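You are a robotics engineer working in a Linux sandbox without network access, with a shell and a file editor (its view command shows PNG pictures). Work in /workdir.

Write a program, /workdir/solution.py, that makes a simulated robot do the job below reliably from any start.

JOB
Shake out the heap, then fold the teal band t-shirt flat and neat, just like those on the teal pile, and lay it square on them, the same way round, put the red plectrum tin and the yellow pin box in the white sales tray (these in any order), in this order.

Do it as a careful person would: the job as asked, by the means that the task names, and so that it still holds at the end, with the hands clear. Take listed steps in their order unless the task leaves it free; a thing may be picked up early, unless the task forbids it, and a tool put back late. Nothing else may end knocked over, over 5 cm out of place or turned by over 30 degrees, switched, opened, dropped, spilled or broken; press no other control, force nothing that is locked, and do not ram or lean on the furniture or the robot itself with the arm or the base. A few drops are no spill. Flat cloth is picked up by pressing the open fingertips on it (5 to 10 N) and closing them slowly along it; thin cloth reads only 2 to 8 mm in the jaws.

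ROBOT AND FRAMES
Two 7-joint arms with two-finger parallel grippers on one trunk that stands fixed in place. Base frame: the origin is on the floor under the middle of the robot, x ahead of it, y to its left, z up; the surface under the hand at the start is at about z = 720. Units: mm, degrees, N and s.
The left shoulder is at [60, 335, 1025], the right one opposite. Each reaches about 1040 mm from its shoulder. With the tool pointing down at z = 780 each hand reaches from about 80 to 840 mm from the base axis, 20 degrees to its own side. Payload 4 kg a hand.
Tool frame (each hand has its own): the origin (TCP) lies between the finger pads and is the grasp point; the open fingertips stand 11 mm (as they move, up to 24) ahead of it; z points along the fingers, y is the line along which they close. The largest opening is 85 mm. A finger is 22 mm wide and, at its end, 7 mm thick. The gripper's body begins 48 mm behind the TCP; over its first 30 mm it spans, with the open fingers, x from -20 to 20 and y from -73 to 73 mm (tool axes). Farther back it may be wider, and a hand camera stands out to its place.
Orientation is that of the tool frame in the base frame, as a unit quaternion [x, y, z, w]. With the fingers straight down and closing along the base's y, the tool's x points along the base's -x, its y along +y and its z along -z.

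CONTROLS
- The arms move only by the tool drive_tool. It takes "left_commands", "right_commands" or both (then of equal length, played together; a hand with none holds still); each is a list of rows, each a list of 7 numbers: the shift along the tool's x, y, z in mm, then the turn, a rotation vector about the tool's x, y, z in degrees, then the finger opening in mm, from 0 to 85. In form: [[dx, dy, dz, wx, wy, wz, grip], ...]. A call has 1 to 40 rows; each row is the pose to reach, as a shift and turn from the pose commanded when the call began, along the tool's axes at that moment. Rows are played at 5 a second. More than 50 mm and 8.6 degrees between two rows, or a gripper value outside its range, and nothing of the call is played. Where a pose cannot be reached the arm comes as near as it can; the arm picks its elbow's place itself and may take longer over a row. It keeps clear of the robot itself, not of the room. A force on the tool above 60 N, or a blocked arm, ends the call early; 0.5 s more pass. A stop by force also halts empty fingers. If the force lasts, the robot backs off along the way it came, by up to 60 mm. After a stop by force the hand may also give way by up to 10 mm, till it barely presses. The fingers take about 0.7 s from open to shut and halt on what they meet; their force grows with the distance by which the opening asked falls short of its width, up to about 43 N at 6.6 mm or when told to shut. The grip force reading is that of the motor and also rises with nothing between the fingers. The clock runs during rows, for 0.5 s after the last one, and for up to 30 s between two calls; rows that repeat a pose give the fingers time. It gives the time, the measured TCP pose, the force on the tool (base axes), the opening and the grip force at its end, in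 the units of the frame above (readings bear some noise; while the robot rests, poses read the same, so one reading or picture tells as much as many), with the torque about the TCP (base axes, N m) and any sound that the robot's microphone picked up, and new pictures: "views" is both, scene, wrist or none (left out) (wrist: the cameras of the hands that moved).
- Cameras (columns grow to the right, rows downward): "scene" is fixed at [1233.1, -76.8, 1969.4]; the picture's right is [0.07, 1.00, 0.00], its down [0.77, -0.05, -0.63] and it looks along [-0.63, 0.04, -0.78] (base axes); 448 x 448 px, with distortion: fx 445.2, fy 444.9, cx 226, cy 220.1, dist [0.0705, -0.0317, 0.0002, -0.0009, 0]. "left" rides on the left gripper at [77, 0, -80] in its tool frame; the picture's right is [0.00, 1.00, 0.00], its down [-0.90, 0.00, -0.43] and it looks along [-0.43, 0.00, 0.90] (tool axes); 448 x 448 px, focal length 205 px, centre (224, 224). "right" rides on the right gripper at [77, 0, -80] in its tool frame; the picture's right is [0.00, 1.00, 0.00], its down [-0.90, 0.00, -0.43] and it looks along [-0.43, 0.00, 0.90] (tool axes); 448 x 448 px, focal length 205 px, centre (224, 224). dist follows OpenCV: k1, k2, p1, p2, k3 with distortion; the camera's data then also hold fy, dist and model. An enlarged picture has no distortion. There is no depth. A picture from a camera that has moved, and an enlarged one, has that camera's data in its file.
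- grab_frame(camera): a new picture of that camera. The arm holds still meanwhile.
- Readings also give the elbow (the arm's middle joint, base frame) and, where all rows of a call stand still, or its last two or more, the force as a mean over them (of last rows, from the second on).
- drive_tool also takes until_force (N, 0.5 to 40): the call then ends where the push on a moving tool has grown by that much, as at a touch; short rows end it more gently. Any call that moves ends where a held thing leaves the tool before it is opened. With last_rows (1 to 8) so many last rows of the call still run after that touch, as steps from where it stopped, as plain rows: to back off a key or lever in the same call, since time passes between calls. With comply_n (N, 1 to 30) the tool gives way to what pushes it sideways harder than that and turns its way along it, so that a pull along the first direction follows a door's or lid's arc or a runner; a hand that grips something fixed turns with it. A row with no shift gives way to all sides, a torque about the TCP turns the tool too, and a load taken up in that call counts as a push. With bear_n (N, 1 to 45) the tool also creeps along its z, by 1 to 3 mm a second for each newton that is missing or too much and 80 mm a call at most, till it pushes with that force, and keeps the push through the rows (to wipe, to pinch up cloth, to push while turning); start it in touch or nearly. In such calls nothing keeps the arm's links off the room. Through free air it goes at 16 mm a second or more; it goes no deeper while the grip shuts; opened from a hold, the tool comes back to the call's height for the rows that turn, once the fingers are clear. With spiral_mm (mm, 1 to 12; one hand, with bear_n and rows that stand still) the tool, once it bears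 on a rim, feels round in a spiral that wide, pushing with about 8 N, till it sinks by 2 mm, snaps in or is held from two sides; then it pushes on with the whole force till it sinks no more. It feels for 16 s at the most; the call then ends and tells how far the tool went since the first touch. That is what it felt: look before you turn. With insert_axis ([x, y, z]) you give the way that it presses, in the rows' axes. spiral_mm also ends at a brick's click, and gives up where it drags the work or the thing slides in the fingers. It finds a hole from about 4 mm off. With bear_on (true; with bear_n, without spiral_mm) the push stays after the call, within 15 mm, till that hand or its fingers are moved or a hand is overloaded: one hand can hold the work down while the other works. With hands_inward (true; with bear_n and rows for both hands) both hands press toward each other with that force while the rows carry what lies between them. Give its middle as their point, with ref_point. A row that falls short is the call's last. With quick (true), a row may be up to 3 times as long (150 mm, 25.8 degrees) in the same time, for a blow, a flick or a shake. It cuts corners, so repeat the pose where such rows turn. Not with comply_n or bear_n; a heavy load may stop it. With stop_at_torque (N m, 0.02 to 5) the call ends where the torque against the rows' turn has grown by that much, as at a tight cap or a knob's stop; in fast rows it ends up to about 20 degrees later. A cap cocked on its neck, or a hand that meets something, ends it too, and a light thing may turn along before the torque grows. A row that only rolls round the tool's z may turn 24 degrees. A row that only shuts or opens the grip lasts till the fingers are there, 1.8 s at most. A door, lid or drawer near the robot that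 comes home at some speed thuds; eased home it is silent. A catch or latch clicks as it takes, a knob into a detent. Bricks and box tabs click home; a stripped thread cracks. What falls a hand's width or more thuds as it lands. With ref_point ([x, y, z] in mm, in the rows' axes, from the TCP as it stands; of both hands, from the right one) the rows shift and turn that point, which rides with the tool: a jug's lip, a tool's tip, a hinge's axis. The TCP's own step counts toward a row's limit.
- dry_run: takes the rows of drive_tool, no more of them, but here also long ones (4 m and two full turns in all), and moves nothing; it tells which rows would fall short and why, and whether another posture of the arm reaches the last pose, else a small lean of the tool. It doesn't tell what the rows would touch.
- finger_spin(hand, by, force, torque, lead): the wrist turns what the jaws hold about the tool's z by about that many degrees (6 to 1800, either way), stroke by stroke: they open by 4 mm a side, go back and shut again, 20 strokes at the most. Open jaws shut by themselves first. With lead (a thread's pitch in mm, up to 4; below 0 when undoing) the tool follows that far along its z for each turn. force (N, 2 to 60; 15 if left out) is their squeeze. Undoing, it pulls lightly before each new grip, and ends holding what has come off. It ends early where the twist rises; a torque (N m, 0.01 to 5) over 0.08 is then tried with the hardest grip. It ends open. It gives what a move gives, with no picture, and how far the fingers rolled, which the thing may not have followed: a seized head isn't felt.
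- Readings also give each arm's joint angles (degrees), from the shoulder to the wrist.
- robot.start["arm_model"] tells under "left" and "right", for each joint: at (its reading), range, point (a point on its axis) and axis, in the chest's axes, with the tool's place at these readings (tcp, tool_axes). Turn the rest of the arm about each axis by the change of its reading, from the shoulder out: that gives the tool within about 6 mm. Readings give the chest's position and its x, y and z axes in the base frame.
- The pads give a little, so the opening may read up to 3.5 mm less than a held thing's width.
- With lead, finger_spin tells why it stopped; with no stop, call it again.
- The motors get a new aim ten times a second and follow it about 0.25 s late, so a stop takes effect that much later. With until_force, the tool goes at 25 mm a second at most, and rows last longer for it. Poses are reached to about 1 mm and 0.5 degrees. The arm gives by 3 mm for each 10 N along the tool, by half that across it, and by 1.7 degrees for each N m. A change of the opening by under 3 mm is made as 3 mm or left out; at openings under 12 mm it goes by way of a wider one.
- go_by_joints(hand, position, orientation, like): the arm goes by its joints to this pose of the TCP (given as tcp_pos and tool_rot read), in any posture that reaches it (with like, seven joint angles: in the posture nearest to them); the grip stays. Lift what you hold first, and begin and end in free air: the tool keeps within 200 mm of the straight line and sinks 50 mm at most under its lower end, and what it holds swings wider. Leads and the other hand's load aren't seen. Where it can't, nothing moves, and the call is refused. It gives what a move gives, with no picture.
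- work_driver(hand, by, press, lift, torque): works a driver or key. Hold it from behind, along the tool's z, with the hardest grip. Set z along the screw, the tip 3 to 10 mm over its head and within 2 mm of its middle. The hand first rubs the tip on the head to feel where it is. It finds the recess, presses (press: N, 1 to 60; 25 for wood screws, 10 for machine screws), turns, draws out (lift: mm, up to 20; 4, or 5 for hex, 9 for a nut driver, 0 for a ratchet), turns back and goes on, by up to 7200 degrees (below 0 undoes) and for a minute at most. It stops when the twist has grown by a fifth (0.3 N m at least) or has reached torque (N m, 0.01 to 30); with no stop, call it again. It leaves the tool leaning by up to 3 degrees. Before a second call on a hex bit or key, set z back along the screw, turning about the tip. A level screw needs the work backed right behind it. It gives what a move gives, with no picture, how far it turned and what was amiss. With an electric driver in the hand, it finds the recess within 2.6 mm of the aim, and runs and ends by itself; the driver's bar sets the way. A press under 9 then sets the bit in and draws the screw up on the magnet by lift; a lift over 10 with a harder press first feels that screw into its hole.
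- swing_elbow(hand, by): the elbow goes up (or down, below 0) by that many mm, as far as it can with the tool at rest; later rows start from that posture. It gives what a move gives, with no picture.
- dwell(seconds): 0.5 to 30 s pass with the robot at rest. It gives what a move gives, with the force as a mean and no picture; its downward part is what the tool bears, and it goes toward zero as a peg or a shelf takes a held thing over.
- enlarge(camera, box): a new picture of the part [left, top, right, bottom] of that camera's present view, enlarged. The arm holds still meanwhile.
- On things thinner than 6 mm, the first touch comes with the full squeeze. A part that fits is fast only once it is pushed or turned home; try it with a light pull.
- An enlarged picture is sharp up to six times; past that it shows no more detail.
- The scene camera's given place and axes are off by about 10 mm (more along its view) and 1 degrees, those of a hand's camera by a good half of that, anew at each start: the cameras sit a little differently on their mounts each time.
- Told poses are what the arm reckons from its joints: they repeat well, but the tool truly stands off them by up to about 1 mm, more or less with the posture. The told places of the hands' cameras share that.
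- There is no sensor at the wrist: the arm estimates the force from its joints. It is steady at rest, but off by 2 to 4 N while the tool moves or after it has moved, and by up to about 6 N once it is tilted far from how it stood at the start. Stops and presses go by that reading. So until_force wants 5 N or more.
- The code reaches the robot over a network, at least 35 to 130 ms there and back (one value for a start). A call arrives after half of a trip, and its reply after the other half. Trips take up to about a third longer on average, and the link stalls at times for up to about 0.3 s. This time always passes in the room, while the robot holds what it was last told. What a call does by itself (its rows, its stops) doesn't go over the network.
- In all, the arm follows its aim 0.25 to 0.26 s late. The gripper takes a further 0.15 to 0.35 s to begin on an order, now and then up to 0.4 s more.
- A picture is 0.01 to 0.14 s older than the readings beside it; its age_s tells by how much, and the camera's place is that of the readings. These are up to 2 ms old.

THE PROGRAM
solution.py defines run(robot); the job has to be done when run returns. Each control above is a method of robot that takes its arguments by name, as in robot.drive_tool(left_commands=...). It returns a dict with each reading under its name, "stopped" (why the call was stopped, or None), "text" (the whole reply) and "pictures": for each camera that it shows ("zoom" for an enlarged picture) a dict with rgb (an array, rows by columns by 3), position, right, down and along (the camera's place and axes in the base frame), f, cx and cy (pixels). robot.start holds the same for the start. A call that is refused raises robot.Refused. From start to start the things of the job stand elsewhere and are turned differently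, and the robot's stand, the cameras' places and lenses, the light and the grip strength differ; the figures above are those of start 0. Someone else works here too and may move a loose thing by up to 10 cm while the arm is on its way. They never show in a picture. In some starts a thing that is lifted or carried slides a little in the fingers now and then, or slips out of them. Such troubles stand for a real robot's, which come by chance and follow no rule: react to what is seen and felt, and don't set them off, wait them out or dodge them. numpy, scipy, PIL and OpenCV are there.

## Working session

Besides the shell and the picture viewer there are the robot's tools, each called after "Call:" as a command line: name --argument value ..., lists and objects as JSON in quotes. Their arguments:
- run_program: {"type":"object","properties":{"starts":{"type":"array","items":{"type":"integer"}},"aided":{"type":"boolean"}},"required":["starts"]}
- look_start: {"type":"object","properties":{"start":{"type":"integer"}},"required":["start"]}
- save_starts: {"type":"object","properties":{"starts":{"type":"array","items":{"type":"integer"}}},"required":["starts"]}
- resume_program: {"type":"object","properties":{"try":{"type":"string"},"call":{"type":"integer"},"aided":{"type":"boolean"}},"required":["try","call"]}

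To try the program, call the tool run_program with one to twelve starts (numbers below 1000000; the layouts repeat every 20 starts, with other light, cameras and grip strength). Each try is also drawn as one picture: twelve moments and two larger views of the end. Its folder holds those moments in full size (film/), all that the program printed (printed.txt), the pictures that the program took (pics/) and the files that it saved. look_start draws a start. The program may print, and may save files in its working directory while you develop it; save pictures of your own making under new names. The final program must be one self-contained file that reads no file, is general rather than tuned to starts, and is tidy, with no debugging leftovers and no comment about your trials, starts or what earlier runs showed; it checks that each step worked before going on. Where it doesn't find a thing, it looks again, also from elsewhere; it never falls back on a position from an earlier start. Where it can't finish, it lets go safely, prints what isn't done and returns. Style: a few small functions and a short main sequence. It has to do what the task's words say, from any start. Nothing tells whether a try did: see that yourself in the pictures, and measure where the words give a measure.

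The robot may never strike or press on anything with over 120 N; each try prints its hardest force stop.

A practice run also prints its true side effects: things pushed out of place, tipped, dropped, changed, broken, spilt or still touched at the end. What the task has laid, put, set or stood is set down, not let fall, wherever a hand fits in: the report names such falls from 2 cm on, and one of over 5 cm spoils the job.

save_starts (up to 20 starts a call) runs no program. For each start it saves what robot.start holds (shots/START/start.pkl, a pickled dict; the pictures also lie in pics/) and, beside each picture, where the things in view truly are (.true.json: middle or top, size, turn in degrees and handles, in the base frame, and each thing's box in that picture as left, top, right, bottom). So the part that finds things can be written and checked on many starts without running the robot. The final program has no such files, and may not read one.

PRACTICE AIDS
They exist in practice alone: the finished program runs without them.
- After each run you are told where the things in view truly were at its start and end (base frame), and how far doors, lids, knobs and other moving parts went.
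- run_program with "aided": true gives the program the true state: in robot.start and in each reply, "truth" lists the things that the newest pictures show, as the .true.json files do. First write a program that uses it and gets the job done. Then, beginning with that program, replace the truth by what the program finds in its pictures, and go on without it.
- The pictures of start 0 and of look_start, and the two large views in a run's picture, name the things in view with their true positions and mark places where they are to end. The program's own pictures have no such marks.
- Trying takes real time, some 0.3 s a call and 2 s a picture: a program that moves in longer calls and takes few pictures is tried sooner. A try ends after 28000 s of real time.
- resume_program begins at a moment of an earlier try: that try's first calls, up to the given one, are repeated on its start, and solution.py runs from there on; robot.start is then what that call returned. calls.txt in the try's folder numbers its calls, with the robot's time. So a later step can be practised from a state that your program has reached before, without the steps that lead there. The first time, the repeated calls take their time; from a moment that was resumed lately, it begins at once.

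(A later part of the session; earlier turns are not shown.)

```bash
cd /workdir && cat dev/motion.py dev/cloth.py
```

```text
from itertools import combinations, product

import cv2
import numpy as np
from scipy import ndimage, optimize
from scipy.spatial.transform import Rotation

HANDS = ("left", "right")
SIDE = {"left": 1, "right": -1}
OTHER = {"left": "right", "right": "left"}
UPPER_ARM, FOREARM, HAND_LENGTH = 421.0, 314.0, 334.0
TIPS = np.array([0.0, 0.0, 24.0])
LONGEST_REACH = 712.0
TABLE_GUESS = 720.0


class Trouble(Exception):
    """A step did not work."""


def unit(v):
    v = np.asarray(v, float)
    return v / max(np.linalg.norm(v), 1e-9)


def heading(degrees):
    return np.array([np.cos(np.radians(degrees)), np.sin(np.radians(degrees))])


def bearing(v):
    return float(np.degrees(np.arctan2(v[1], v[0])))


def wrap(degrees):
    return (degrees + 180.0) % 360.0 - 180.0


def leftward(v):
    return np.array([-v[1], v[0]])


def at(xy, z):
    return np.array([xy[0], xy[1], z], float)


def tool_rotation(yaw, lean):
    """Fingers down, turned by yaw, then leaning so that they point toward lean (degrees, as a level vector)."""
    return (Rotation.from_rotvec([lean[1], -lean[0], 0], degrees=True)
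            * Rotation.from_euler("yz", [180, yaw], degrees=True))


def finger_axis(lean):
    angle = np.radians(np.hypot(*lean))
    return at(unit(lean) * np.sin(angle), -np.cos(angle))


class Pose:
    """The place of the shut fingertips, yaw, lean and opening. What is None is kept; the lean is then chosen by reach."""

    def __init__(self, place=None, yaw=None, lean=None, grip=None, step=110.0):
        self.place, self.yaw, self.lean, self.grip, self.step = place, yaw, lean, grip, step


class Arms:
    """Moves both hands through poses given in the base frame."""

    def __init__(self, robot):
        self.robot, self.reading = robot, dict(robot.start)
        model, pictures = robot.start["arm_model"], robot.start["pictures"]
        self.lens = {h: dict(focal=pictures[h]["f"], middle=np.array([pictures[h]["cx"], pictures[h]["cy"]]),
                             size=len(pictures[h]["rgb"])) for h in HANDS}
        chest, axes = np.array(self.reading["chest position"]), np.array(self.reading["chest axes"])
        self.shoulder = {h: chest + np.array(model[h]["point"][1]) @ axes for h in HANDS}
        self.grip = {h: 85.0 if self.opening(h) > 15 else 0.0 for h in HANDS}

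    def opening(self, hand):
        return self.reading[hand + "_opening"]

    def rotation(self, hand):
        return Rotation.from_quat(self.reading[hand + "_tool_rot"])

    def place(self, hand):
        return self.reading[hand + "_tcp_pos"] + self.rotation(hand).apply(TIPS)

    def outward(self, hand, place):
        return unit(np.asarray(place)[:2] - self.shoulder[hand][:2])

    def pose(self, hand):
        rotation = self.rotation(hand)
        z = rotation.apply([0, 0, 1])
        lean = unit(z[:2]) * np.degrees(np.arccos(np.clip(-z[2], -1, 1)))
        yaw = bearing((rotation.inv() * tool_rotation(0, lean)).apply([1, 0, 0]))
        middle = bearing(self.outward(hand, self.place(hand))) + SIDE[hand] * (180 - self.reading[hand + "_joint angles"][6])
        return Pose(self.place(hand), middle + wrap(yaw - middle), lean, self.grip[hand])

    def easy_yaw(self, hand, place, closing=None):
        """The yaw that has the camera on the far side and, if given, the fingers closing along that level line."""
        middle = bearing(self.outward(hand, place)) + SIDE[hand] * 180
        return middle if closing is None else middle + (bearing(closing) - 90 - middle + 90) % 180 - 90

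    def reaches(self, hand, place, lean):
        axis = finger_axis(lean)
        arm = place - HAND_LENGTH * axis - self.shoulder[hand]
        span = np.linalg.norm(arm)
        if not 280 < span < LONGEST_REACH:
            return False
        elbow_gain = np.arccos((span ** 2 + FOREARM ** 2 - UPPER_ARM ** 2) / (2 * span * FOREARM))
        return np.degrees(np.arccos(arm @ axis / span) - 0.5 * elbow_gain) < 106

    def least_lean(self, hand, place, way=None, lean=(0, 0), most=100):
        """The lean, with as little added along way as brings place into reach; None if none does."""
        way = self.outward(hand, place) if way is None else way
        for extra in sorted(range(-min(most, 30), most + 1), key=abs):
            if self.reaches(hand, place, lean + extra * way):
                return lean + extra * way
        return None

    def complete(self, hand, goal, before):
        place = before.place if goal.place is None else np.asarray(goal.place, float)
        lean = goal.lean if goal.lean is not None else before.lean if goal.place is None else np.zeros(2)
        leans = (self.least_lean(hand, place, lean=share * np.asarray(lean, float), most=most) for share, most in ((1, 45), (0.5, 45), (0, 100)))
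        lean = next((found for found in leans if found is not None), None)
        if lean is None:
            raise Trouble(f"the {hand} hand does not reach {place.round()}")
        return Pose(place, before.yaw if goal.yaw is None else goal.yaw, lean,
                    before.grip if goal.grip is None else goal.grip, goal.step)

    def between(self, hand, a, b, share):
        place, lean = a.place + share * (b.place - a.place), a.lean + share * (b.lean - a.lean)
        eased = self.least_lean(hand, place, lean=lean)
        return Pose(place, a.yaw + share * (b.yaw - a.yaw), lean if eased is None else eased, b.grip)

    def move(self, goals, turn=20.0, **options):
        """Takes each hand through its list of poses, both in step."""
        now = {h: self.pose(h) for h in goals}
        paths = {h: [] for h in goals}
        for k in range(max(map(len, goals.values()))):
            aim = {h: self.complete(h, g[k] if k < len(g) else Pose(), now[h]) for h, g in goals.items()}
            count = int(np.ceil(max(max(np.linalg.norm(aim[h].place - now[h].place) / aim[h].step, 1,
                                        np.hypot(aim[h].yaw - now[h].yaw, np.linalg.norm(aim[h].lean - now[h].lean)) / turn)
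                                    for h in goals)))
            for h in goals:
                paths[h] += [self.between(h, now[h], aim[h], (i + 1) / count) for i in range(count)]
            now = aim
        return self.play(paths, **options)

    def play(self, paths, **options):
        if not any(k in options for k in ("bear_n", "until_force")):
            options["quick"] = True
        for first in range(0, max(map(len, paths.values())), 40):
            rows = {}
            for hand, path in paths.items():
                back, origin = self.rotation(hand).inv(), self.reading[hand + "_tcp_pos"]
                part = path[first:first + 40]
                rows[hand + "_commands"] = [[*back.apply(p.place - TIPS[2] * finger_axis(p.lean) - origin).tolist(),
                                             *(back * tool_rotation(p.yaw, p.lean)).as_rotvec(degrees=True).tolist(),
                                             float(p.grip)] for p in part]
                self.grip[hand] = part[-1].grip
            reply = self.robot.drive_tool(views="none", **rows, **options)
            self.reading.update(reply)
            if reply["stopped"] and "until_force" not in options:
                raise Trouble(reply["stopped"])
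        if options.get("quick"):
            for hand, path in paths.items():
                if np.linalg.norm(self.place(hand) - path[-1].place) > 15:
                    raise Trouble(f"the {hand} hand fell short of {path[-1].place.round()}")
        return reply


# ---------------------------------------------------------------- handling cloth

PINCH_WIDTH = 36.0
NOWHERE = np.zeros(2)


class Job:
    """What the steps share: arms, cameras, the table, the places to work on it and the latest sight of the shirt."""

    def __init__(self, arms):
        self.arms, self.eyes = arms, Eyes(arms)
        self.bench, self.heap, near = survey(arms, self.eyes, arms.robot.start["pictures"])
        self.heap_hand = max(HANDS, key=lambda h: SIDE[h] * (self.heap - near) @ self.bench.left)
        self.pile = Pile(self, OTHER[self.heap_hand], near)
        self.landing = work_place(arms, self.bench, [(0, 170), (120, 170), (250, 170), (255, 205), (295, 230), (335, 250), (350, 210)],
                                  [(20, 140), (320, 215)])
        self.work = work_place(arms, self.bench, [(30, 130), (85, 250), (130, 235), (170, 200), (250, 160), (340, 160), (420, 160)],
                               [(30, 76), (410, 140)])
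        self.outline = None

    def look(self, middle=None, radius=340, hands=HANDS, height=3):
        middle = self.work.spot(200, 0) if middle is None else middle
        views = look_down(self.eyes, self.bench.above(middle, 0), self.bench.left, radius, hands)
        try:
            self.outline = Outline(views, self.bench, middle, height)
        except Trouble:
            self.outline = Outline([self.eyes.whole(h) for h in hands], self.bench, middle, height)
        return self.outline

    def rest(self, hand):
        return [Pose(self.arms.place(hand) + [0, 0, 60]), rest_pose(self.arms, hand, self.bench.above(self.bench.origin, 0))]


def work_place(arms, bench, rim, grips):
    """The frame that leaves a shape with this half rim the most room and has its grips within easy reach."""
    rim = np.vstack([rim, np.multiply(rim, [1, -1])])

    def cost(frame):
        places = frame.spot(*rim.T)
        crowding = np.maximum(0, 45 - bench.lookup(bench.gaps, places)) * (1 + 2 * bench.lookup(bench.board, places))
        spans = np.array([np.linalg.norm(frame.spot(*np.multiply(grips, [1, SIDE[h]]).T) - arms.shoulder[h][:2], axis=1) for h in HANDS])
        return (np.sqrt(np.mean(crowding ** 2)) + 0.15 * max(0, spans.max() - 720) + 0.5 * max(0, 320 - spans.min())
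                + 0.02 * bench.depth(frame.origin))

    return min((Frame(bench.spot(depth, side), bench.ahead) for depth in range(30, 200, 15) for side in range(-150, 151, 10)), key=cost)


def move_both(arms, *stages):
    arms.move({h: [stage[h] for stage in stages] for h in HANDS})


def pinch_pose(job, hand, place, closing, width=PINCH_WIDTH):
    """The pose on the table that closes most nearly along that line, leans least and keeps clear of things."""
    arms, choices = job.arms, []
    for turn in range(-120, 121, 5):
        yaw = arms.easy_yaw(hand, place, closing) + turn
        lean = arms.least_lean(hand, job.bench.above(place, 0), -heading(yaw), most=62)
        if lean is not None:
            fingers = job.bench.clearance([place + way * (width / 2 + 8) * heading(yaw + 90) for way in (-1, 0, 1)])
            camera = job.bench.lookup(job.bench.board, np.array([place - 80 * heading(yaw)]))[0]
            cost = abs((turn + 90) % 180 - 90) + 0.7 * np.hypot(*lean) + 4 * max(0, 20 - fingers) + 60 * camera + 0.01 * abs(turn)
            choices.append((cost, Pose(job.bench.above(place, tip_drop(lean)), yaw, lean, width)))
    if not choices:
        raise Trouble(f"the {hand} hand does not reach the cloth")
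    return min(choices, key=lambda choice: choice[0])[1]


def pinch(job, poses, thickness=3.0, holding=(), inward=None):
    """Presses the open fingertips on the cloth and closes them slowly along it; the finger toward inward stays put."""
    arms = job.arms
    goals = {h: [Pose(p.place + [0, 0, rise], p.yaw, p.lean, p.grip) for rise in (70, thickness)] for h, p in poses.items()}
    arms.move({**{h: job.rest(h) for h in HANDS if h not in holding}, **goals})
    press = dict(bear_n=8, insert_axis=unit(sum(arms.rotation(h).inv().apply([0, 0, -1]) for h in poses)).tolist())
    for _ in range(3):
        reply = arms.play({h: [arms.pose(h)] * 3 for h in poses}, **press)
        if min(reply[h + "_ft_force"][2] for h in poses) > 3:
            break
    paths = {}
    for hand in poses:
        p = arms.pose(hand)
        closing = heading(p.yaw + 90)
        shift = closing * (0 if inward is None else closing @ inward[hand]) / 2
        openings = [*np.linspace(p.grip, 13, 6)[1:], 0, 0, 0, 0]
        gone = [0, *(p.grip - np.array(openings[:5])), p.grip - 8, p.grip - 4, p.grip - 4]
        paths[hand] = [Pose(p.place + at(k % 2 * heading(p.yaw) + gone[k] * shift, 0), p.yaw, p.lean, opening)
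                       for k, opening in enumerate(openings)]
    arms.play(paths, **press)
    check_hold(arms, poses)


def pinch_tips(job, tips, holding=()):
    pinch(job, {h: pinch_pose(job, h, corner + 18 * inward, leftward(inward)) for h, (corner, inward) in tips.items()}, 6, holding)


def check_hold(arms, hands):
    for hand in hands:
        if arms.opening(hand) < 0.8:
            raise Trouble(f"the {hand} hand holds no cloth")


def let_go(job, ways, width=PINCH_WIDTH):
    """Opens the hands and strokes each along its way, then draws it up."""
    goals = {}
    for hand, way in ways.items():
        p = job.arms.pose(hand)
        goals[hand] = [Pose(grip=width), Pose(), Pose(), Pose(p.place + at(way, 0), None, p.lean, step=12),
                       Pose(p.place + at(way, 75), None, p.lean, step=40)]
    job.arms.move(goals)


def retry(job, step, times=3):
    """Runs a step that begins with a pinch, again after a fresh look if the fingers come up empty."""
    for left in reversed(range(times)):
        try:
            return step()
        except Trouble:
            if not left:
                raise
            set_down(job)
            job.look()


def set_down(job):
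    """Lowers any cloth in the hands onto the table's free part, lets it go and lifts the hands."""
    arms, bench = job.arms, job.bench
    aloft = [h for h in HANDS if arms.grip[h] == 0 and arms.opening(h) > 0.8 and arms.place(h)[2] > bench.z + 80]
    if aloft:
        places = {h: job.work.spot(150, SIDE[h] * 130) for h in aloft}
        arms.move({h: [Pose(at(p, arms.place(h)[2]), step=60), Pose(bench.above(p, 50), step=60)] for h, p in places.items()})
    arms.move({h: [Pose(grip=50), Pose(), Pose(), Pose(arms.place(h) + [0, 0, 70], step=40)] for h in HANDS})


# ---------------------------------------------------------------- shaking out

def shake(job, hands, way):
    rests = {h: job.arms.pose(h) for h in hands}
    job.arms.move({h: [Pose(p.place + share * np.asarray(way), None, p.lean) for share in (1, 1, -1, -1, 1, 1, -1, -1, 0, 0)]
                   for h, p in rests.items()})
    check_hold(job.arms, hands)


def take_heap(job):
    """Takes hold of the heap's top, a little lower each time the fingers come up empty."""
    arms, hand = job.arms, job.heap_hand
    for height in (60, 40, 20, 20):
        job.heap = job.look(job.heap, 200, [hand], 45).points.mean(axis=0)
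        place = job.bench.above(job.heap, height)
        arms.move({hand: [Pose(place + [0, 0, 90], grip=50), Pose(place)] + [Pose(place - [0, 0, k], grip=0) for k in range(1, 6)]})
        if arms.opening(hand) > 0.8:
            return
    take_side(job)


def take_side(job):
    """Takes hold of the shirt where it reaches farthest toward the heap's side of the table."""
    way = SIDE[job.heap_hand] * job.bench.left - 0.3 * job.bench.ahead
    job.look(job.outline.points.mean(axis=0))
    retry(job, lambda: pinch_tips(job, {job.heap_hand: job.outline.tip(lambda points: points @ way)}))


def string_out(job, length, taker):
    """Lifts the shirt by one hand, shakes it and draws it out along the table; the taker then pinches the trailing tip."""
    arms, bench, hand = job.arms, job.bench, job.heap_hand
    middle = Frame(bench.spot(135, (job.landing.origin - bench.origin) @ bench.left + 70 * SIDE[hand]), bench.ahead)
    start, end = (middle.spot(0, way * SIDE[hand] * (length / 2 - 20)) for way in (-1, 1))
    lifted = bench.above(start + 0.15 * (end - start), length + 20)
    arms.move({hand: [Pose(arms.place(hand) + [0, 0, 0.4 * length], step=60), Pose(lifted, arms.easy_yaw(hand, lifted), step=80)],
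               OTHER[hand]: job.rest(OTHER[hand])})
    shake(job, [hand], [0, 0, 35])
    arms.move({hand: [Pose(at(lifted, bench.z + 0.85 * length), step=60), Pose(bench.above(end, 25), arms.easy_yaw(hand, end), step=60)]})
    check_hold(arms, [hand])
    if taker == hand:
        let_go(job, {hand: NOWHERE})
    outline = job.look(start + 0.2 * (end - start), 230, [taker], 8)
    pinch_tips(job, {taker: outline.tip(lambda points: np.linalg.norm(points - end, axis=1))}, holding=[hand])


def spread(job):
    """Lifts the shirt stretched between both hands, shakes it and draws it onto the table, away from the robot."""
    arms, bench = job.arms, job.bench
    half = 0.49 * np.linalg.norm(arms.place("left")[:2] - arms.place("right")[:2])

    def both(along, height):
        places = {h: bench.above(job.landing.spot(along, SIDE[h] * half), height) for h in HANDS}
        return {h: Pose(p, arms.easy_yaw(h, p, bench.left), -15 * SIDE[h] * bench.left, step=60) for h, p in places.items()}

    move_both(arms, {h: Pose(arms.place(h) + [0, 0, 150], step=50) for h in HANDS}, both(20, 400))
    shake(job, HANDS, at(45 * bench.ahead, 0))
    move_both(arms, both(-50, 330), both(370, 60))
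    check_hold(arms, HANDS)
    let_go(job, {h: NOWHERE for h in HANDS})


def spread_by(job, tips):
    pinch_tips(job, dict(zip(HANDS, sorted(tips, key=lambda tip: -tip[0] @ job.bench.left))))
    spread(job)


def lay_from_hem(job, hem):
    """Lifts the shirt by the corners of its hem, shakes it and lays it out on its other face, collar first."""
    arms, bench, poses = job.arms, job.bench, {}
    for hand in HANDS:
        corner, _ = job.outline.tip(lambda points: hem.local(points) @ [-1, SIDE[hand]] - 1000 * (hem.local(points)[:, 0] > 120))
        poses[hand] = pinch_pose(job, hand, corner + 12 * hem.axis - 16 * SIDE[hand] * hem.left, hem.left)
    pinch(job, poses)
    line = arms.place("left")[:2] - arms.place("right")[:2]
    half, turn = np.linalg.norm(line) / 2 + 3, wrap(bearing(job.work.left) - bearing(line))

    def both(along, height, step=60):
        return {h: Pose(bench.above(job.work.spot(along, SIDE[h] * half), height), poses[h].yaw + turn, step=step) for h in HANDS}

    move_both(arms, {h: Pose(arms.place(h) + at(60 * hem.axis, 120), step=50) for h in HANDS}, both(120, 480))
    shake(job, HANDS, [0, 0, 30])
    move_both(arms, both(-45, 470, 30), *[both(-45, 470)] * 3, both(-35, 435, 30), both(304, 62), both(362, 14, 25))
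    check_hold(arms, HANDS)
    let_go(job, {h: NOWHERE for h in HANDS})


def wipe_hem(job, frame, start):
    """Strokes the turned-back hem out flat with the spread fingertips."""
    goals = {}
    for hand in HANDS:
        end = pinch_pose(job, hand, frame.spot(HEM, 110 * SIDE[hand]), frame.left, 60)
        first = end.place - at((HEM - start) * frame.axis, 0)
        goals[hand] = [Pose(place + [0, 0, rise], end.yaw, end.lean, 60, step) for place, rise, step in
                       ((first, 60, 110), (first, 2, 30), (end.place, 2, 15), (end.place, 60, 30))]
    job.arms.move(goals)


def lies_flat(outline, frame):
    """Whether the outline nowhere falls much short of the flat shirt's at collar, sides and hem."""
    spots = np.array([(-1, 0), (-8, 40), (0, 60), (15, 94), *[(a, HALF_WIDTH) for a in (190, 260, 330)], *[(HEM - 10, b) for b in (0, 50, 100)]])
    return outline.depth_in(frame.spot(*np.vstack([spots, spots * [1, -1]]).T)).min() > -14


def shake_out(job, length):
    """From a hold by one hand: works along to two opposite tips of the shirt and spreads it between them."""
    string_out(job, length, job.heap_hand)
    string_out(job, 540, OTHER[job.heap_hand])
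    spread(job)


def lay_flat(job):
    """Lays the spread shirt flat on its print, collar toward the robot. Gives its frame."""
    bench = job.bench
    for _ in range(8):
        outline = job.look()
        likeness, hem = max((outline.hem(way * bench.ahead) for way in (1, -1)), key=lambda fit: fit[0])
        if likeness < 0.91:
            near = outline.tip(lambda points: -bench.depth(points))
            spread_by(job, (near, outline.tip(lambda points: np.linalg.norm(points - near[0], axis=1))))
        elif hem.axis @ bench.ahead > 0:
            lay_from_hem(job, hem)
        elif outline.print_shows:
            raise Trouble("the shirt lies print up")
        elif lies_flat(outline, frame := outline.shirt_frame(hem)):
            return frame
        elif 340 < frame.local(hem.origin)[0] < HEM - 12:
            wipe_hem(job, frame, frame.local(hem.origin)[0] - 62)
        else:
            spread_by(job, [outline.tip(lambda points: frame.local(points) @ [-0.5, side]) for side in (1, -1)])
    raise Trouble("the shirt would not lie flat")


# ---------------------------------------------------------------- folding

def turn_over(job, targets, rise, tilt=0):
    """Carries pinched edges in an arc to their targets, and strokes them flat in letting go."""
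    arms, goals, ways = job.arms, {}, {}
    for hand, target in targets.items():
        p = arms.pose(hand)
        travel = target - p.place
        ways[hand] = unit(travel[:2])
        goals[hand] = [Pose(p.place + at(travel[:2] * (1 - np.cos(a)) / 2, rise * np.sin(a) + travel[2] * np.sin(a / 2)),
                            p.yaw, p.lean - tilt * a / np.pi * ways[hand], step=40) for a in np.linspace(0, np.pi, 9)[1:]]
    arms.move(goals)
    check_hold(arms, targets)
    let_go(job, {h: 30 * way for h, way in ways.items()}, 24)


def pinch_sides(job, frame, places):
    """Pinches the shirt's side edges at these places, or further in where things lie close. Gives where, in the frame."""
    poses = {}
    for hand, place in places.items():
        outward = SIDE[hand] * frame.left
        while job.bench.clearance(place + 12 * outward) < 18 and (place - frame.origin) @ outward > 150:
            place = place - 5 * outward
        poses[hand] = pinch_pose(job, hand, place - 14 * outward, outward)
    pinch(job, poses, 6, inward={h: -SIDE[h] * frame.left for h in places})
    return {h: frame.local(job.arms.place(h)) * [1, SIDE[h]] for h in places}


def fold_sleeves(job, frame, half):
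    """Draws both sleeves out and folds them in, each a little toward the collar, which turns the whole side over."""
    tips = {h: job.outline.tip(lambda points: frame.local(points) @ [0, SIDE[h]])[0] for h in HANDS}
    held = {h: (along, 220 - 0.5 * max(0, along - 85)) for h, (along, _) in pinch_sides(job, frame, tips).items()}
    job.arms.move({h: [Pose(job.arms.place(h) + [0, 0, 15]), Pose(job.bench.above(frame.spot(along, SIDE[h] * side), 20), step=15)]
                   for h, (along, side) in held.items()})
    check_hold(job.arms, HANDS)
    for hand, (along, side) in held.items():
        turn_over(job, {hand: job.bench.above(frame.spot(along - 27, SIDE[hand] * (2 * half - side + 28)), 25)}, 85)
        job.arms.move({hand: job.rest(hand)})


def fold_corner(job, frame, hand, half):
    corner, _ = job.outline.tip(lambda points: frame.local(points) @ [0.5, SIDE[hand]])
    pinch_sides(job, frame, {hand: job.outline.edge(frame.spot(frame.local(corner)[0] - 18, 0), SIDE[hand] * frame.left)})
    turn_over(job, {hand: job.bench.above(frame.spot(HEM - 26, SIDE[hand] * (2 * half - HALF_WIDTH + 46)), 14)}, 30)


def fold_sides(job, frame, half):
    """Folds both sides in, then any corner of the hem that has stayed out."""
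    fold_sleeves(job, frame, half)
    for _ in range(4):
        outline = job.look(height=10)
        out = [h for h in HANDS if outline.reach(frame, 370, SIDE[h]) > half + 28]
        if max(outline.reach(frame, 100, SIDE[h]) for h in HANDS) > half + 28:
            break
        if not out:
            return
        fold_corner(job, frame, out[0], half)
    raise Trouble("the sides would not stay folded")


def fold_in_half(job, frame, length):
    """Folds the collar over onto the hem, after drawing the strip nearer if that is far off."""
    arms, outline, poses = job.arms, job.outline, {}
    ends = [np.mean([outline.edge(frame.spot(along, 0), side * frame.left) for side in (1, -1)], axis=0) for along in (60, 380)]
    strip = Frame(ends[0], ends[1] - ends[0])
    hem = strip.local(outline.edge(strip.origin, strip.axis))[0]
    for hand in HANDS:
        place = outline.edge(strip.spot(0, SIDE[hand] * 76), -strip.axis) + 14 * strip.axis
        lean = -15 * SIDE[hand] * strip.left
        poses[hand] = Pose(job.bench.above(place, tip_drop(lean)), bearing(strip.axis) + SIDE[hand] * 270, lean, 40)
    pinch(job, poses, 6, inward={h: strip.axis for h in HANDS})
    span = max(np.linalg.norm(strip.spot(hem, SIDE[h] * 150) - arms.shoulder[h][:2]) for h in HANDS)
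    pull = max(0, min(span - 660, 140, strip.origin @ strip.axis - 330))
    arms.move({h: [Pose(arms.place(h) - at(pull * strip.axis, -6), p.yaw, p.lean, step=25)] for h, p in poses.items()})
    end = hem - pull + 2 * (length - 214)
    turn_over(job, {h: job.bench.above(strip.spot(end, strip.local(arms.place(h))[1] + 6 * SIDE[h]), 24) for h in HANDS}, 65, 20)
    return Frame(strip.spot(hem - pull - length / 2, 0), strip.axis)


def find_packet(job, guess):
    """The frame and size of the folded shirt."""
    return box_round(job.look(guess.origin, 200, height=14).points, guess.axis)


def fold(job, frame):
    """Folds the flat shirt to the size of those on the pile. Gives its frame and size."""
    fold_sides(job, frame, job.pile.size[1] / 2)
    packet, size = find_packet(job, retry(job, lambda: fold_in_half(job, frame, job.pile.size[0]), 2))
    print(f"The folded shirt measures {size[0]:.0f} x {size[1]:.0f} mm, those on the pile {job.pile.size[0]:.0f} x {job.pile.size[1]:.0f} mm.")
    if np.abs(size - job.pile.size).max() > 24 or not job.outline.print_shows:
        raise Trouble("the folded shirt is not like those on the pile")
    return packet, size


def carry(job, packet, size, goal, top):
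    """Takes the folded shirt by both sides near the collar and lays it down at goal, folded edge first."""
    arms, along, fold, poses = job.arms, size[0] / 2 - 52, -size[0] / 2, {}
    for hand in HANDS:
        lean = -15 * SIDE[hand] * packet.left + 10 * packet.axis
        place = packet.spot(along, SIDE[hand] * (size[1] / 2 - 13))
        poses[hand] = Pose(job.bench.above(place, tip_drop(lean)), bearing(packet.axis) + 180 * SIDE[hand], lean, 46)
    pinch(job, poses, 10, inward={h: -SIDE[h] * packet.left for h in HANDS})
    half, hang = np.linalg.norm(arms.place("left") - arms.place("right")) / 2 + 3, along - fold

    def both(frame, along, z, pitch, step=30):
        pitch = min(pitch, np.degrees(np.arcsin(np.clip((frame.spot(along, 0) @ frame.axis - 170) / HAND_LENGTH, 0, 1))))
        return {h: Pose(at(frame.spot(along, SIDE[h] * half), z), bearing(frame.axis) + 180 * SIDE[h],
                        pitch * frame.axis - 15 * SIDE[h] * frame.left, step=step) for h in HANDS}

    high = top + hang + 45
    move_both(arms, *[both(packet, fold + hang * np.cos(a), job.bench.z + 12 + (hang - 10) * np.sin(a), 10 + 25 * a)
                      for a in np.radians([20, 45, 70, 90])],
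              both(packet, fold, high, 50), both(goal, fold + 5, high, 50, 45), *[both(goal, fold + 5, high, 50)] * 2)
    check_hold(arms, HANDS)
    move_both(arms, *[both(goal, fold + 5 + (hang - 5) * np.sin(a), top + 14 + (hang - 20) * np.cos(a) ** 1.3, 50 - 18 * a, 20)
                      for a in np.radians([0, 15, 35, 60, 89])])
    check_hold(arms, HANDS)
    let_go(job, {h: at(30 * SIDE[h] * goal.left, 0)[:2] for h in HANDS}, 26)
```

```bash
cd /workdir && cat dev/steps.py dev/dbg.py dev/e3.py
```

```text
class Pile:
    """The pile of folded shirts: where it was at first (home), where it is now (frame), its height and its board."""

    def __init__(self, job, hand, near):
        self.hand, guess = hand, job.bench.z + 100
        view = self.look(job, near, guess)
        self.top = feel_top(job.arms, hand, teal_top(view, near, guess, job.bench.ahead)[0].origin, guess)
        self.home, self.size = teal_top(view, near, self.top, job.bench.ahead)
        board, size = board_under(view, self.home, job.bench)
        self.frame, self.board_middle, self.board_size = self.home, self.home.local(board.origin), size

    def look(self, job, near, z):
        job.arms.move({OTHER[self.hand]: job.rest(OTHER[self.hand])})
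        return look_down(job.eyes, at(near - 30 * job.bench.ahead, z - 30), job.bench.left, 240, [self.hand])[0]

    def find(self, job, extra=0):
        """Looks where the pile's top, higher by extra, is now. Gives its size."""
        view = self.look(job, self.frame.origin, self.top)
        self.frame, size = teal_top(view, self.frame.origin, self.top + extra, self.frame.axis)
        return size

    def floor(self, bench, place):
        """The height of the board or the table, whichever is under that place."""
        return bench.z + BOARD_HEIGHT * (np.abs(self.frame.local(place) - self.board_middle) < self.board_size / 2).all()


def board_shift(job):
    """The least push of the board that brings the pile within reach of both hands."""
    pile, hand = job.pile.frame, OTHER[job.pile.hand]
    grip, shoulder = pile.spot(55, 62 * SIDE[hand]), job.arms.shoulder[hand][:2]
    across = bearing(SIDE[hand] * pile.left)
    way = heading(across + np.clip(wrap(bearing(SIDE[hand] * job.bench.left) + 20 * SIDE[hand] - across), -20, 20))
    if np.linalg.norm(grip - shoulder) < 975:
        return NOWHERE
    return way * min(range(0, 260, 10), key=lambda far: max(np.linalg.norm(grip + far * way - shoulder), 960))


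def creep(arms, hand, place, force):
    """Moves the hand slowly toward place until it meets that force. Tells whether it did."""
    p = arms.pose(hand)
    spots = np.linspace(p.place, place, int(np.linalg.norm(place - p.place) / 8) + 2)[1:]
    return arms.play({hand: [Pose(spot, p.yaw, p.lean, p.grip) for spot in spots]}, until_force=force)["stopped"]


def push_board(job, shift):
    """Slides the board by shift, with the shut fingers against its side."""
    arms, pile, hand, way = job.arms, job.pile, job.pile.hand, unit(shift)
    normal = pile.frame.left * np.sign(pile.frame.left @ way)
    start = job.bench.above(pile.frame.spot(*pile.board_middle + [10, 0]) - way * (pile.board_size[1] / 2 + 40) / (way @ normal), 12)
    tilt = 10 * (arms.outward(hand, start) @ normal) * normal
    leans = [arms.least_lean(hand, start + at(far, 0), pile.frame.axis, tilt) for far in (NOWHERE, shift + 50 * way)]
    if any(lean is None for lean in leans):
        raise Trouble("the board is out of reach")
    lean, yaw = max(leans, key=np.linalg.norm), arms.easy_yaw(hand, start)
    yaw += wrap(bearing(normal) - yaw)
    arms.move({hand: [Pose(at(arms.place(hand), job.bench.z + 220)), *[Pose(start + [0, 0, rise], yaw, lean, 0) for rise in (200, 35)]],
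               OTHER[hand]: job.rest(OTHER[hand])})
    felt = not creep(arms, hand, start, 10) and creep(arms, hand, start + at(70 * way, 0), 6)
    slid = felt and not creep(arms, hand, arms.place(hand) + at(shift, 0), 35)
    arms.move({hand: [Pose(arms.place(hand) - at(back * normal, -rise), None, lean) for back, rise in ((25, 0), (35, 200))]})
    if not slid:
        raise Trouble("the board would not slide")
    pile.frame = Frame(pile.frame.origin + shift, pile.frame.axis)


def return_board(job, extra):
    """Slides the board back to where it was."""
    for _ in range(3):
        shift = job.pile.home.origin - job.pile.frame.origin
        across = job.pile.frame.left * (job.pile.frame.left @ shift)
        if np.linalg.norm(across) < 20:
            return
        push_board(job, across + (shift - across) * min(1, 0.5 * np.linalg.norm(across) / np.linalg.norm(shift - across)))
        job.pile.find(job, extra)


def stack(job, packet, size):
    """Lays the folded shirt on the pile; a board that is too far off is first slid nearer."""
    pile, shift = job.pile, board_shift(job)
    if shift.any():
        lack = 275 - SIDE[pile.hand] * packet.local(pile.frame.origin + shift)[1]
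        if lack > 0:
            goal = Frame(packet.spot(0, -SIDE[pile.hand] * (lack + 20)), packet.axis)
            carry(job, packet, size, goal, job.bench.z)
            packet, size = find_packet(job, goal)
        push_board(job, shift)
    pile.find(job)
    carry(job, packet, size, pile.frame, pile.top)
    pile.find(job, 15)


def find_thing(job, name, near):
    """The frame of a small thing, from a look at where it is expected or from wider looks round that."""
    pile = job.pile
    for along, side, radius in ((0, 0, 130), (-60, 0, 220), (0, 110, 220), (0, -110, 220), (110, 0, 220)):
        target = near + along * pile.frame.axis + side * pile.frame.left
        view = look_down(job.eyes, job.bench.above(target, BOARD_HEIGHT + 15), pile.frame.left, radius, [pile.hand])[0]
        frame = spot_thing(name, view, near, pile.floor(job.bench, near))
        if frame is not None:
            return spot_thing(name, view, frame.origin, pile.floor(job.bench, frame.origin)) or frame
    raise Trouble(f"the {name} is not in sight")


def grip_pose(job, place, height, closing, opening):
    """Fingers that close along that line and lean toward the pile, so that the camera stays clear of it."""
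    ahead = leftward(closing) * np.sign(leftward(closing) @ job.pile.frame.axis)
    return Pose(at(place, job.pile.floor(job.bench, place) + height), job.arms.easy_yaw(job.pile.hand, place, closing), 22 * ahead, opening)


def check_thing(job, name):
    if abs(job.arms.opening(job.pile.hand) - SIZES[name][1] + 1) > 4:
        raise Trouble(f"the {name} is not in the fingers")


def take_thing(job, name, frame):
    arms, hand, width = job.arms, job.pile.hand, SIZES[name][1]
    pose = grip_pose(job, frame.origin, 7, job.pile.frame.left if name == TIN else frame.left, width + 12)
    arms.move({hand: [Pose(pose.place + [0, 0, rise], pose.yaw, pose.lean, pose.grip) for rise in (90, 25)]})
    if creep(arms, hand, pose.place, 8) and arms.place(hand)[2] > pose.place[2] + 6:
        raise Trouble(f"the fingers met something at the {name}")
    arms.move({hand: [Pose(grip=width - 8)] * 4})
    check_thing(job, name)


def lay_in_tray(job, name, tray, end):
    """Carries the thing low over the rim to that end of the tray and sets it down by touch."""
    arms, hand = job.arms, job.pile.hand
    pose = grip_pose(job, tray.spot(end * (47 - SIZES[name][1] / 2), 0), TRAY_FLOOR + 7, tray.axis, None)
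    high = max(pose.place[2] + 22, arms.place(hand)[2] + 8)
    arms.move({hand: [Pose(at(arms.place(hand), high), None, arms.pose(hand).lean, step=20), Pose(at(pose.place, high), pose.yaw, pose.lean, step=30)]})
    check_thing(job, name)
    creep(arms, hand, pose.place - [0, 0, 4], 6)


def release(job):
    """Sets down what the fingers hold, opens them a little and lifts them away."""
    arms, hand = job.arms, job.pile.hand
    if arms.opening(hand) > arms.grip[hand] + 3 and arms.reading[hand + "_ft_force"][2] < 4:
        creep(arms, hand, at(arms.place(hand), job.pile.floor(job.bench, arms.place(hand)) + 3), 6)
    p = arms.pose(hand)
    arms.move({hand: [Pose(grip=min(85, arms.opening(hand) + 8))] * 4 + [Pose(p.place + [0, 0, rise], None, p.lean, step=30) for rise in (30, 110)]})


def in_tray(name, thing, tray):
    return (np.abs(tray.local(thing.origin)) < np.array(SIZES[TRAY][:2]) / 2 - SIZES[name][1] / 2 + 2).all()


def fill_tray(job):
    """Puts the tin at the tray's far end and the box at the other, each until it is seen to lie there."""
    near = dict.fromkeys((TRAY, TIN, BOX), job.pile.frame.spot(-165, 0))
    for _ in range(8):
        seen = {name: find_thing(job, name, place) for name, place in near.items()}
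        near = {name: frame.origin for name, frame in seen.items()}
        missing = [name for name in (TIN, BOX) if not in_tray(name, seen[name], seen[TRAY])]
        if not missing:
            return
        name = missing[0]
        end = -np.sign(seen[TRAY].local(near[BOX if name == TIN else TIN])[0])
        try:
            take_thing(job, name, find_thing(job, name, near[name]))
            lay_in_tray(job, name, seen[TRAY], end)
            near[name] = near[TRAY]
        except Trouble as trouble:
            print(f"Trying again, as {trouble}.")
        release(job)
    raise Trouble("the tin and the box are not both in the tray")


# ---------------------------------------------------------------- the job

def shirt_onto_pile(job, tries=4):
    for attempt in range(tries):
        try:
            take_side(job) if attempt else take_heap(job)
            shake_out(job, 540 if attempt else 340)
            return stack(job, *fold(job, lay_flat(job)))
        except Trouble as trouble:
            print(f"Starting the shirt again, as {trouble}.")
            set_down(job)
            return_board(job, 0)
    raise Trouble("the shirt is not folded and on the pile")


def run(robot):
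    arms = Arms(robot)
    try:
        job = Job(arms)
        shirt_onto_pile(job)
        return_board(job, 15)
        fill_tray(job)
        arms.move({h: job.rest(h) for h in HANDS})
    except (Trouble, robot.Refused) as trouble:
        print(f"Not done: {trouble}.")


# ---- development aids ----
import time as _time, pickle as _pickle, traceback as _tb
_T0 = _time.time(); _LOG = open("log.txt", "w"); _print = print; SCENE = {}; JOB = []
def log(*a):
    _print(*a, file=_LOG, flush=True)
def print(*a):
    log("PRINT", *a); _print(*a)
def truth(r, name="teal band t-shirt"):
    for x in r.get("truth") or []:
        if x["name"] == name: return x
class Spy:
    def __init__(s, robot):
        s.r = robot; s.start = dict(robot.start); s.Refused = robot.Refused; s.n = 0; s.last = dict(robot.start); s.seen = []
        if "arm_model" in s.start and all(h in s.start.get("pictures", {}) for h in ("left", "right", "scene")): SCENE["view"] = View(s.start["pictures"]["scene"])
        else:
            p = dict(f=205.1, cx=224., cy=224., rgb=np.zeros((448, 448, 3)))
            s.start.update({"arm_model": {"left": {"point": [0, [60, 335, 0]]}, "right": {"point": [0, [60, -335, 0]]}}, "pictures": {"left": p, "right": p}})
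    def __getattr__(s, name):
        f = getattr(s.r, name)
        def call(**kw):
            r = f(**kw); s.n += 1; s.last.update(r)
            t = truth(r); s.seen += r.get('truth') or []
            who = "/".join(x.name for x in _tb.extract_stack() if x.filename.endswith("solution.py") and x.name not in ("call", "move", "play", "run", "move_both", "<lambda>", "<listcomp>", "<dictcomp>", "retry", "shirt_onto_pile", "close_up", "look_down", "__init__", "wrapped", "<module>"))
            if name in ("grab_frame", "enlarge"):
                for c, p in r["pictures"].items():
                    p = dict(p, hand=kw["camera"], tool=s.last.get(kw["camera"] + "_tool_rot"), all=r.get("truth"), who=who, mount=JOB[0].eyes.mount.get(kw["camera"]) if JOB else None)
                    _pickle.dump((p, t), open(f"pic{s.n:03d}.pkl", "wb"))
                log(f"#{s.n} {name} {kw.get('camera')}", *([t["own_corners"], t["neck"], t["lies_open"], t["top_z"]] if t else ["-", "-"]), "@" + who)
            else:
                hs = [h for h in ("left", "right") if h + "_commands" in kw or kw.get("hand") == h] or ["left", "right"]
                extra = [l for l in r["text"].split("\n") if not l.startswith(("left_", "right_", "chest", "time_s", "left joints", "right joints", "stops so far"))]
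                n = max([len(kw.get(h + "_commands", [])) for h in hs])
                log(f"#{s.n} t={r['time_s']} real={_time.time()-_T0:.0f} n={n}", *[f"{h[0]} {r[h+'_tcp_pos']} F{r[h+'_ft_force']} o={r[h+'_opening']} q={[round(q) for q in r[h+'_joint angles']]}" for h in hs], *["!" + e for e in extra if e], "@" + who)
            return r
        return call
def snap(job, target=None, radius=290):
    target = job.bench.above(job.work.spot(215, 0), 20) if target is None else target
    v = SCENE["view"]; c = v.pixels(target); r = min(220, int(radius * v.focal / np.linalg.norm(target - v.origin)))
    x, y = np.clip(c - r, 0, 448 - 2 * r).astype(int).tolist()
    job.arms.robot.enlarge(camera="scene", box=[x, y, x + 2 * r, y + 2 * r])
def flat(o):
    return {k: ("F", v.origin, v.axis) if isinstance(v, Frame) else v for k, v in o.__dict__.items() if k not in ("arms", "eyes", "bench", "pile", "outline", "grid", "gaps")}
def dump(job):
    _pickle.dump((flat(job), flat(job.bench), flat(job.pile), job.eyes.mount, SCENE["view"].picture | {"rgb": None}), open("bench.pkl", "wb"))
def restore(arms, text):
    import zlib, base64
    j, b, p, mount, scene = _pickle.loads(zlib.decompress(base64.b64decode(text)))
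    p.setdefault("board_size", np.array([320, p.get("board_width", 0)]))
    def make(cls, d):
        o = cls.__new__(cls); o.__dict__.update({k: Frame(*v[1:]) if isinstance(v, tuple) and v[0] == "F" else v for k, v in d.items()}); return o
    job = make(Job, j); job.arms, job.eyes, job.bench, job.pile, job.outline = arms, Eyes(arms), make(Bench, b), make(Pile, p), None
    job.eyes.mount = mount; b = job.bench; b.grid = Grid(b.origin + 400 * b.ahead, 700, b.ahead, 4)
    b.gaps = ndimage.distance_transform_edt(~(b.things | b.board)) * b.grid.cell
    SCENE["view"] = View(scene); JOB[:] = [job]; dump(job)
    return job
def side_view(job, target, radius=140, hand="left"):
    arms = job.arms; left = SIDE[hand] * job.bench.left
    lean = -50 * left; place = target + at(230 * left, 30)
    arms.move({hand: [Pose(place + [0, 0, 150], arms.easy_yaw(hand, place, job.bench.ahead), lean), Pose(place, None, lean)]})
    job.eyes.close_up(hand, target, radius)
def after(name, hook):
    real = globals()[name]
    def wrapped(*a, **k):
        out = real(*a, **k); hook(out, *a, **k); return out
    globals()[name] = wrapped
_init = Job.__init__
def _job_init(job, arms):
    _init(job, arms); JOB[:] = [job]; dump(job); p = job.pile
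    log("table", round(job.bench.z, 1), job.bench.origin.round(), round(bearing(job.bench.ahead), 1), "landing", job.landing.origin.round(), "work", job.work.origin.round(),
        "pile", p.frame.origin.round(), round(bearing(p.frame.axis), 1), p.size.round(), round(p.top, 1), "board", p.board_middle.round(), p.board_size.round(), "shift", board_shift(job).round())
Job.__init__ = _job_init
after("box_round", lambda out, *a: log("box", out[0].origin.round(), round(bearing(out[0].axis), 1), out[1].round()))
after("find_thing", lambda out, job, name, *a: log("found", name, out.origin.round(1), round(bearing(out.axis))))
after("lies_flat", lambda out, o, f: log("flat", out, f.origin.round(), round(bearing(f.axis), 1), "print", o.print_shows))
_hem = Outline.hem
def _hem2(o, way):
    out = _hem(o, way); log("likeness", round(out[0], 2), way.round()); return out
Outline.hem = _hem2
def widths(job, f):
    a, b = f.local(job.outline.points).T
    log("widths", [(k, round(b[abs(a - k) < 6].max(initial=0)), round(b[abs(a - k) < 6].min(initial=0))) for k in (30, 100, 170, 250, 330, 400)], round(a.min()), round(a.max()))
after("fold_sides", lambda out, job, f, *a: widths(job, f))
after("pinch_sides", lambda out, *a: log("pinched", [v.round() for v in out.values()]))
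after("find_packet", lambda out, job, *a: side_view(job, job.bench.above(out[0].origin, 15), 150))
after("carry", lambda out, job, p, s, goal, top: snap(job, at(goal.origin, top), 200))
_sop = shirt_onto_pile
def shirt_onto_pile(job):
    try: _sop(job, TRIES)
    except Trouble as t: print("GAVE UP", t)
TRIES = 1
_run = run
def run(robot):
    _run(Spy(robot))
def run(robot):
    robot = Spy(robot); job = restore(Arms(robot), STATE)
    try: fold(job, lay_flat(job))
    except Trouble as t: print("GAVE UP", t)
```

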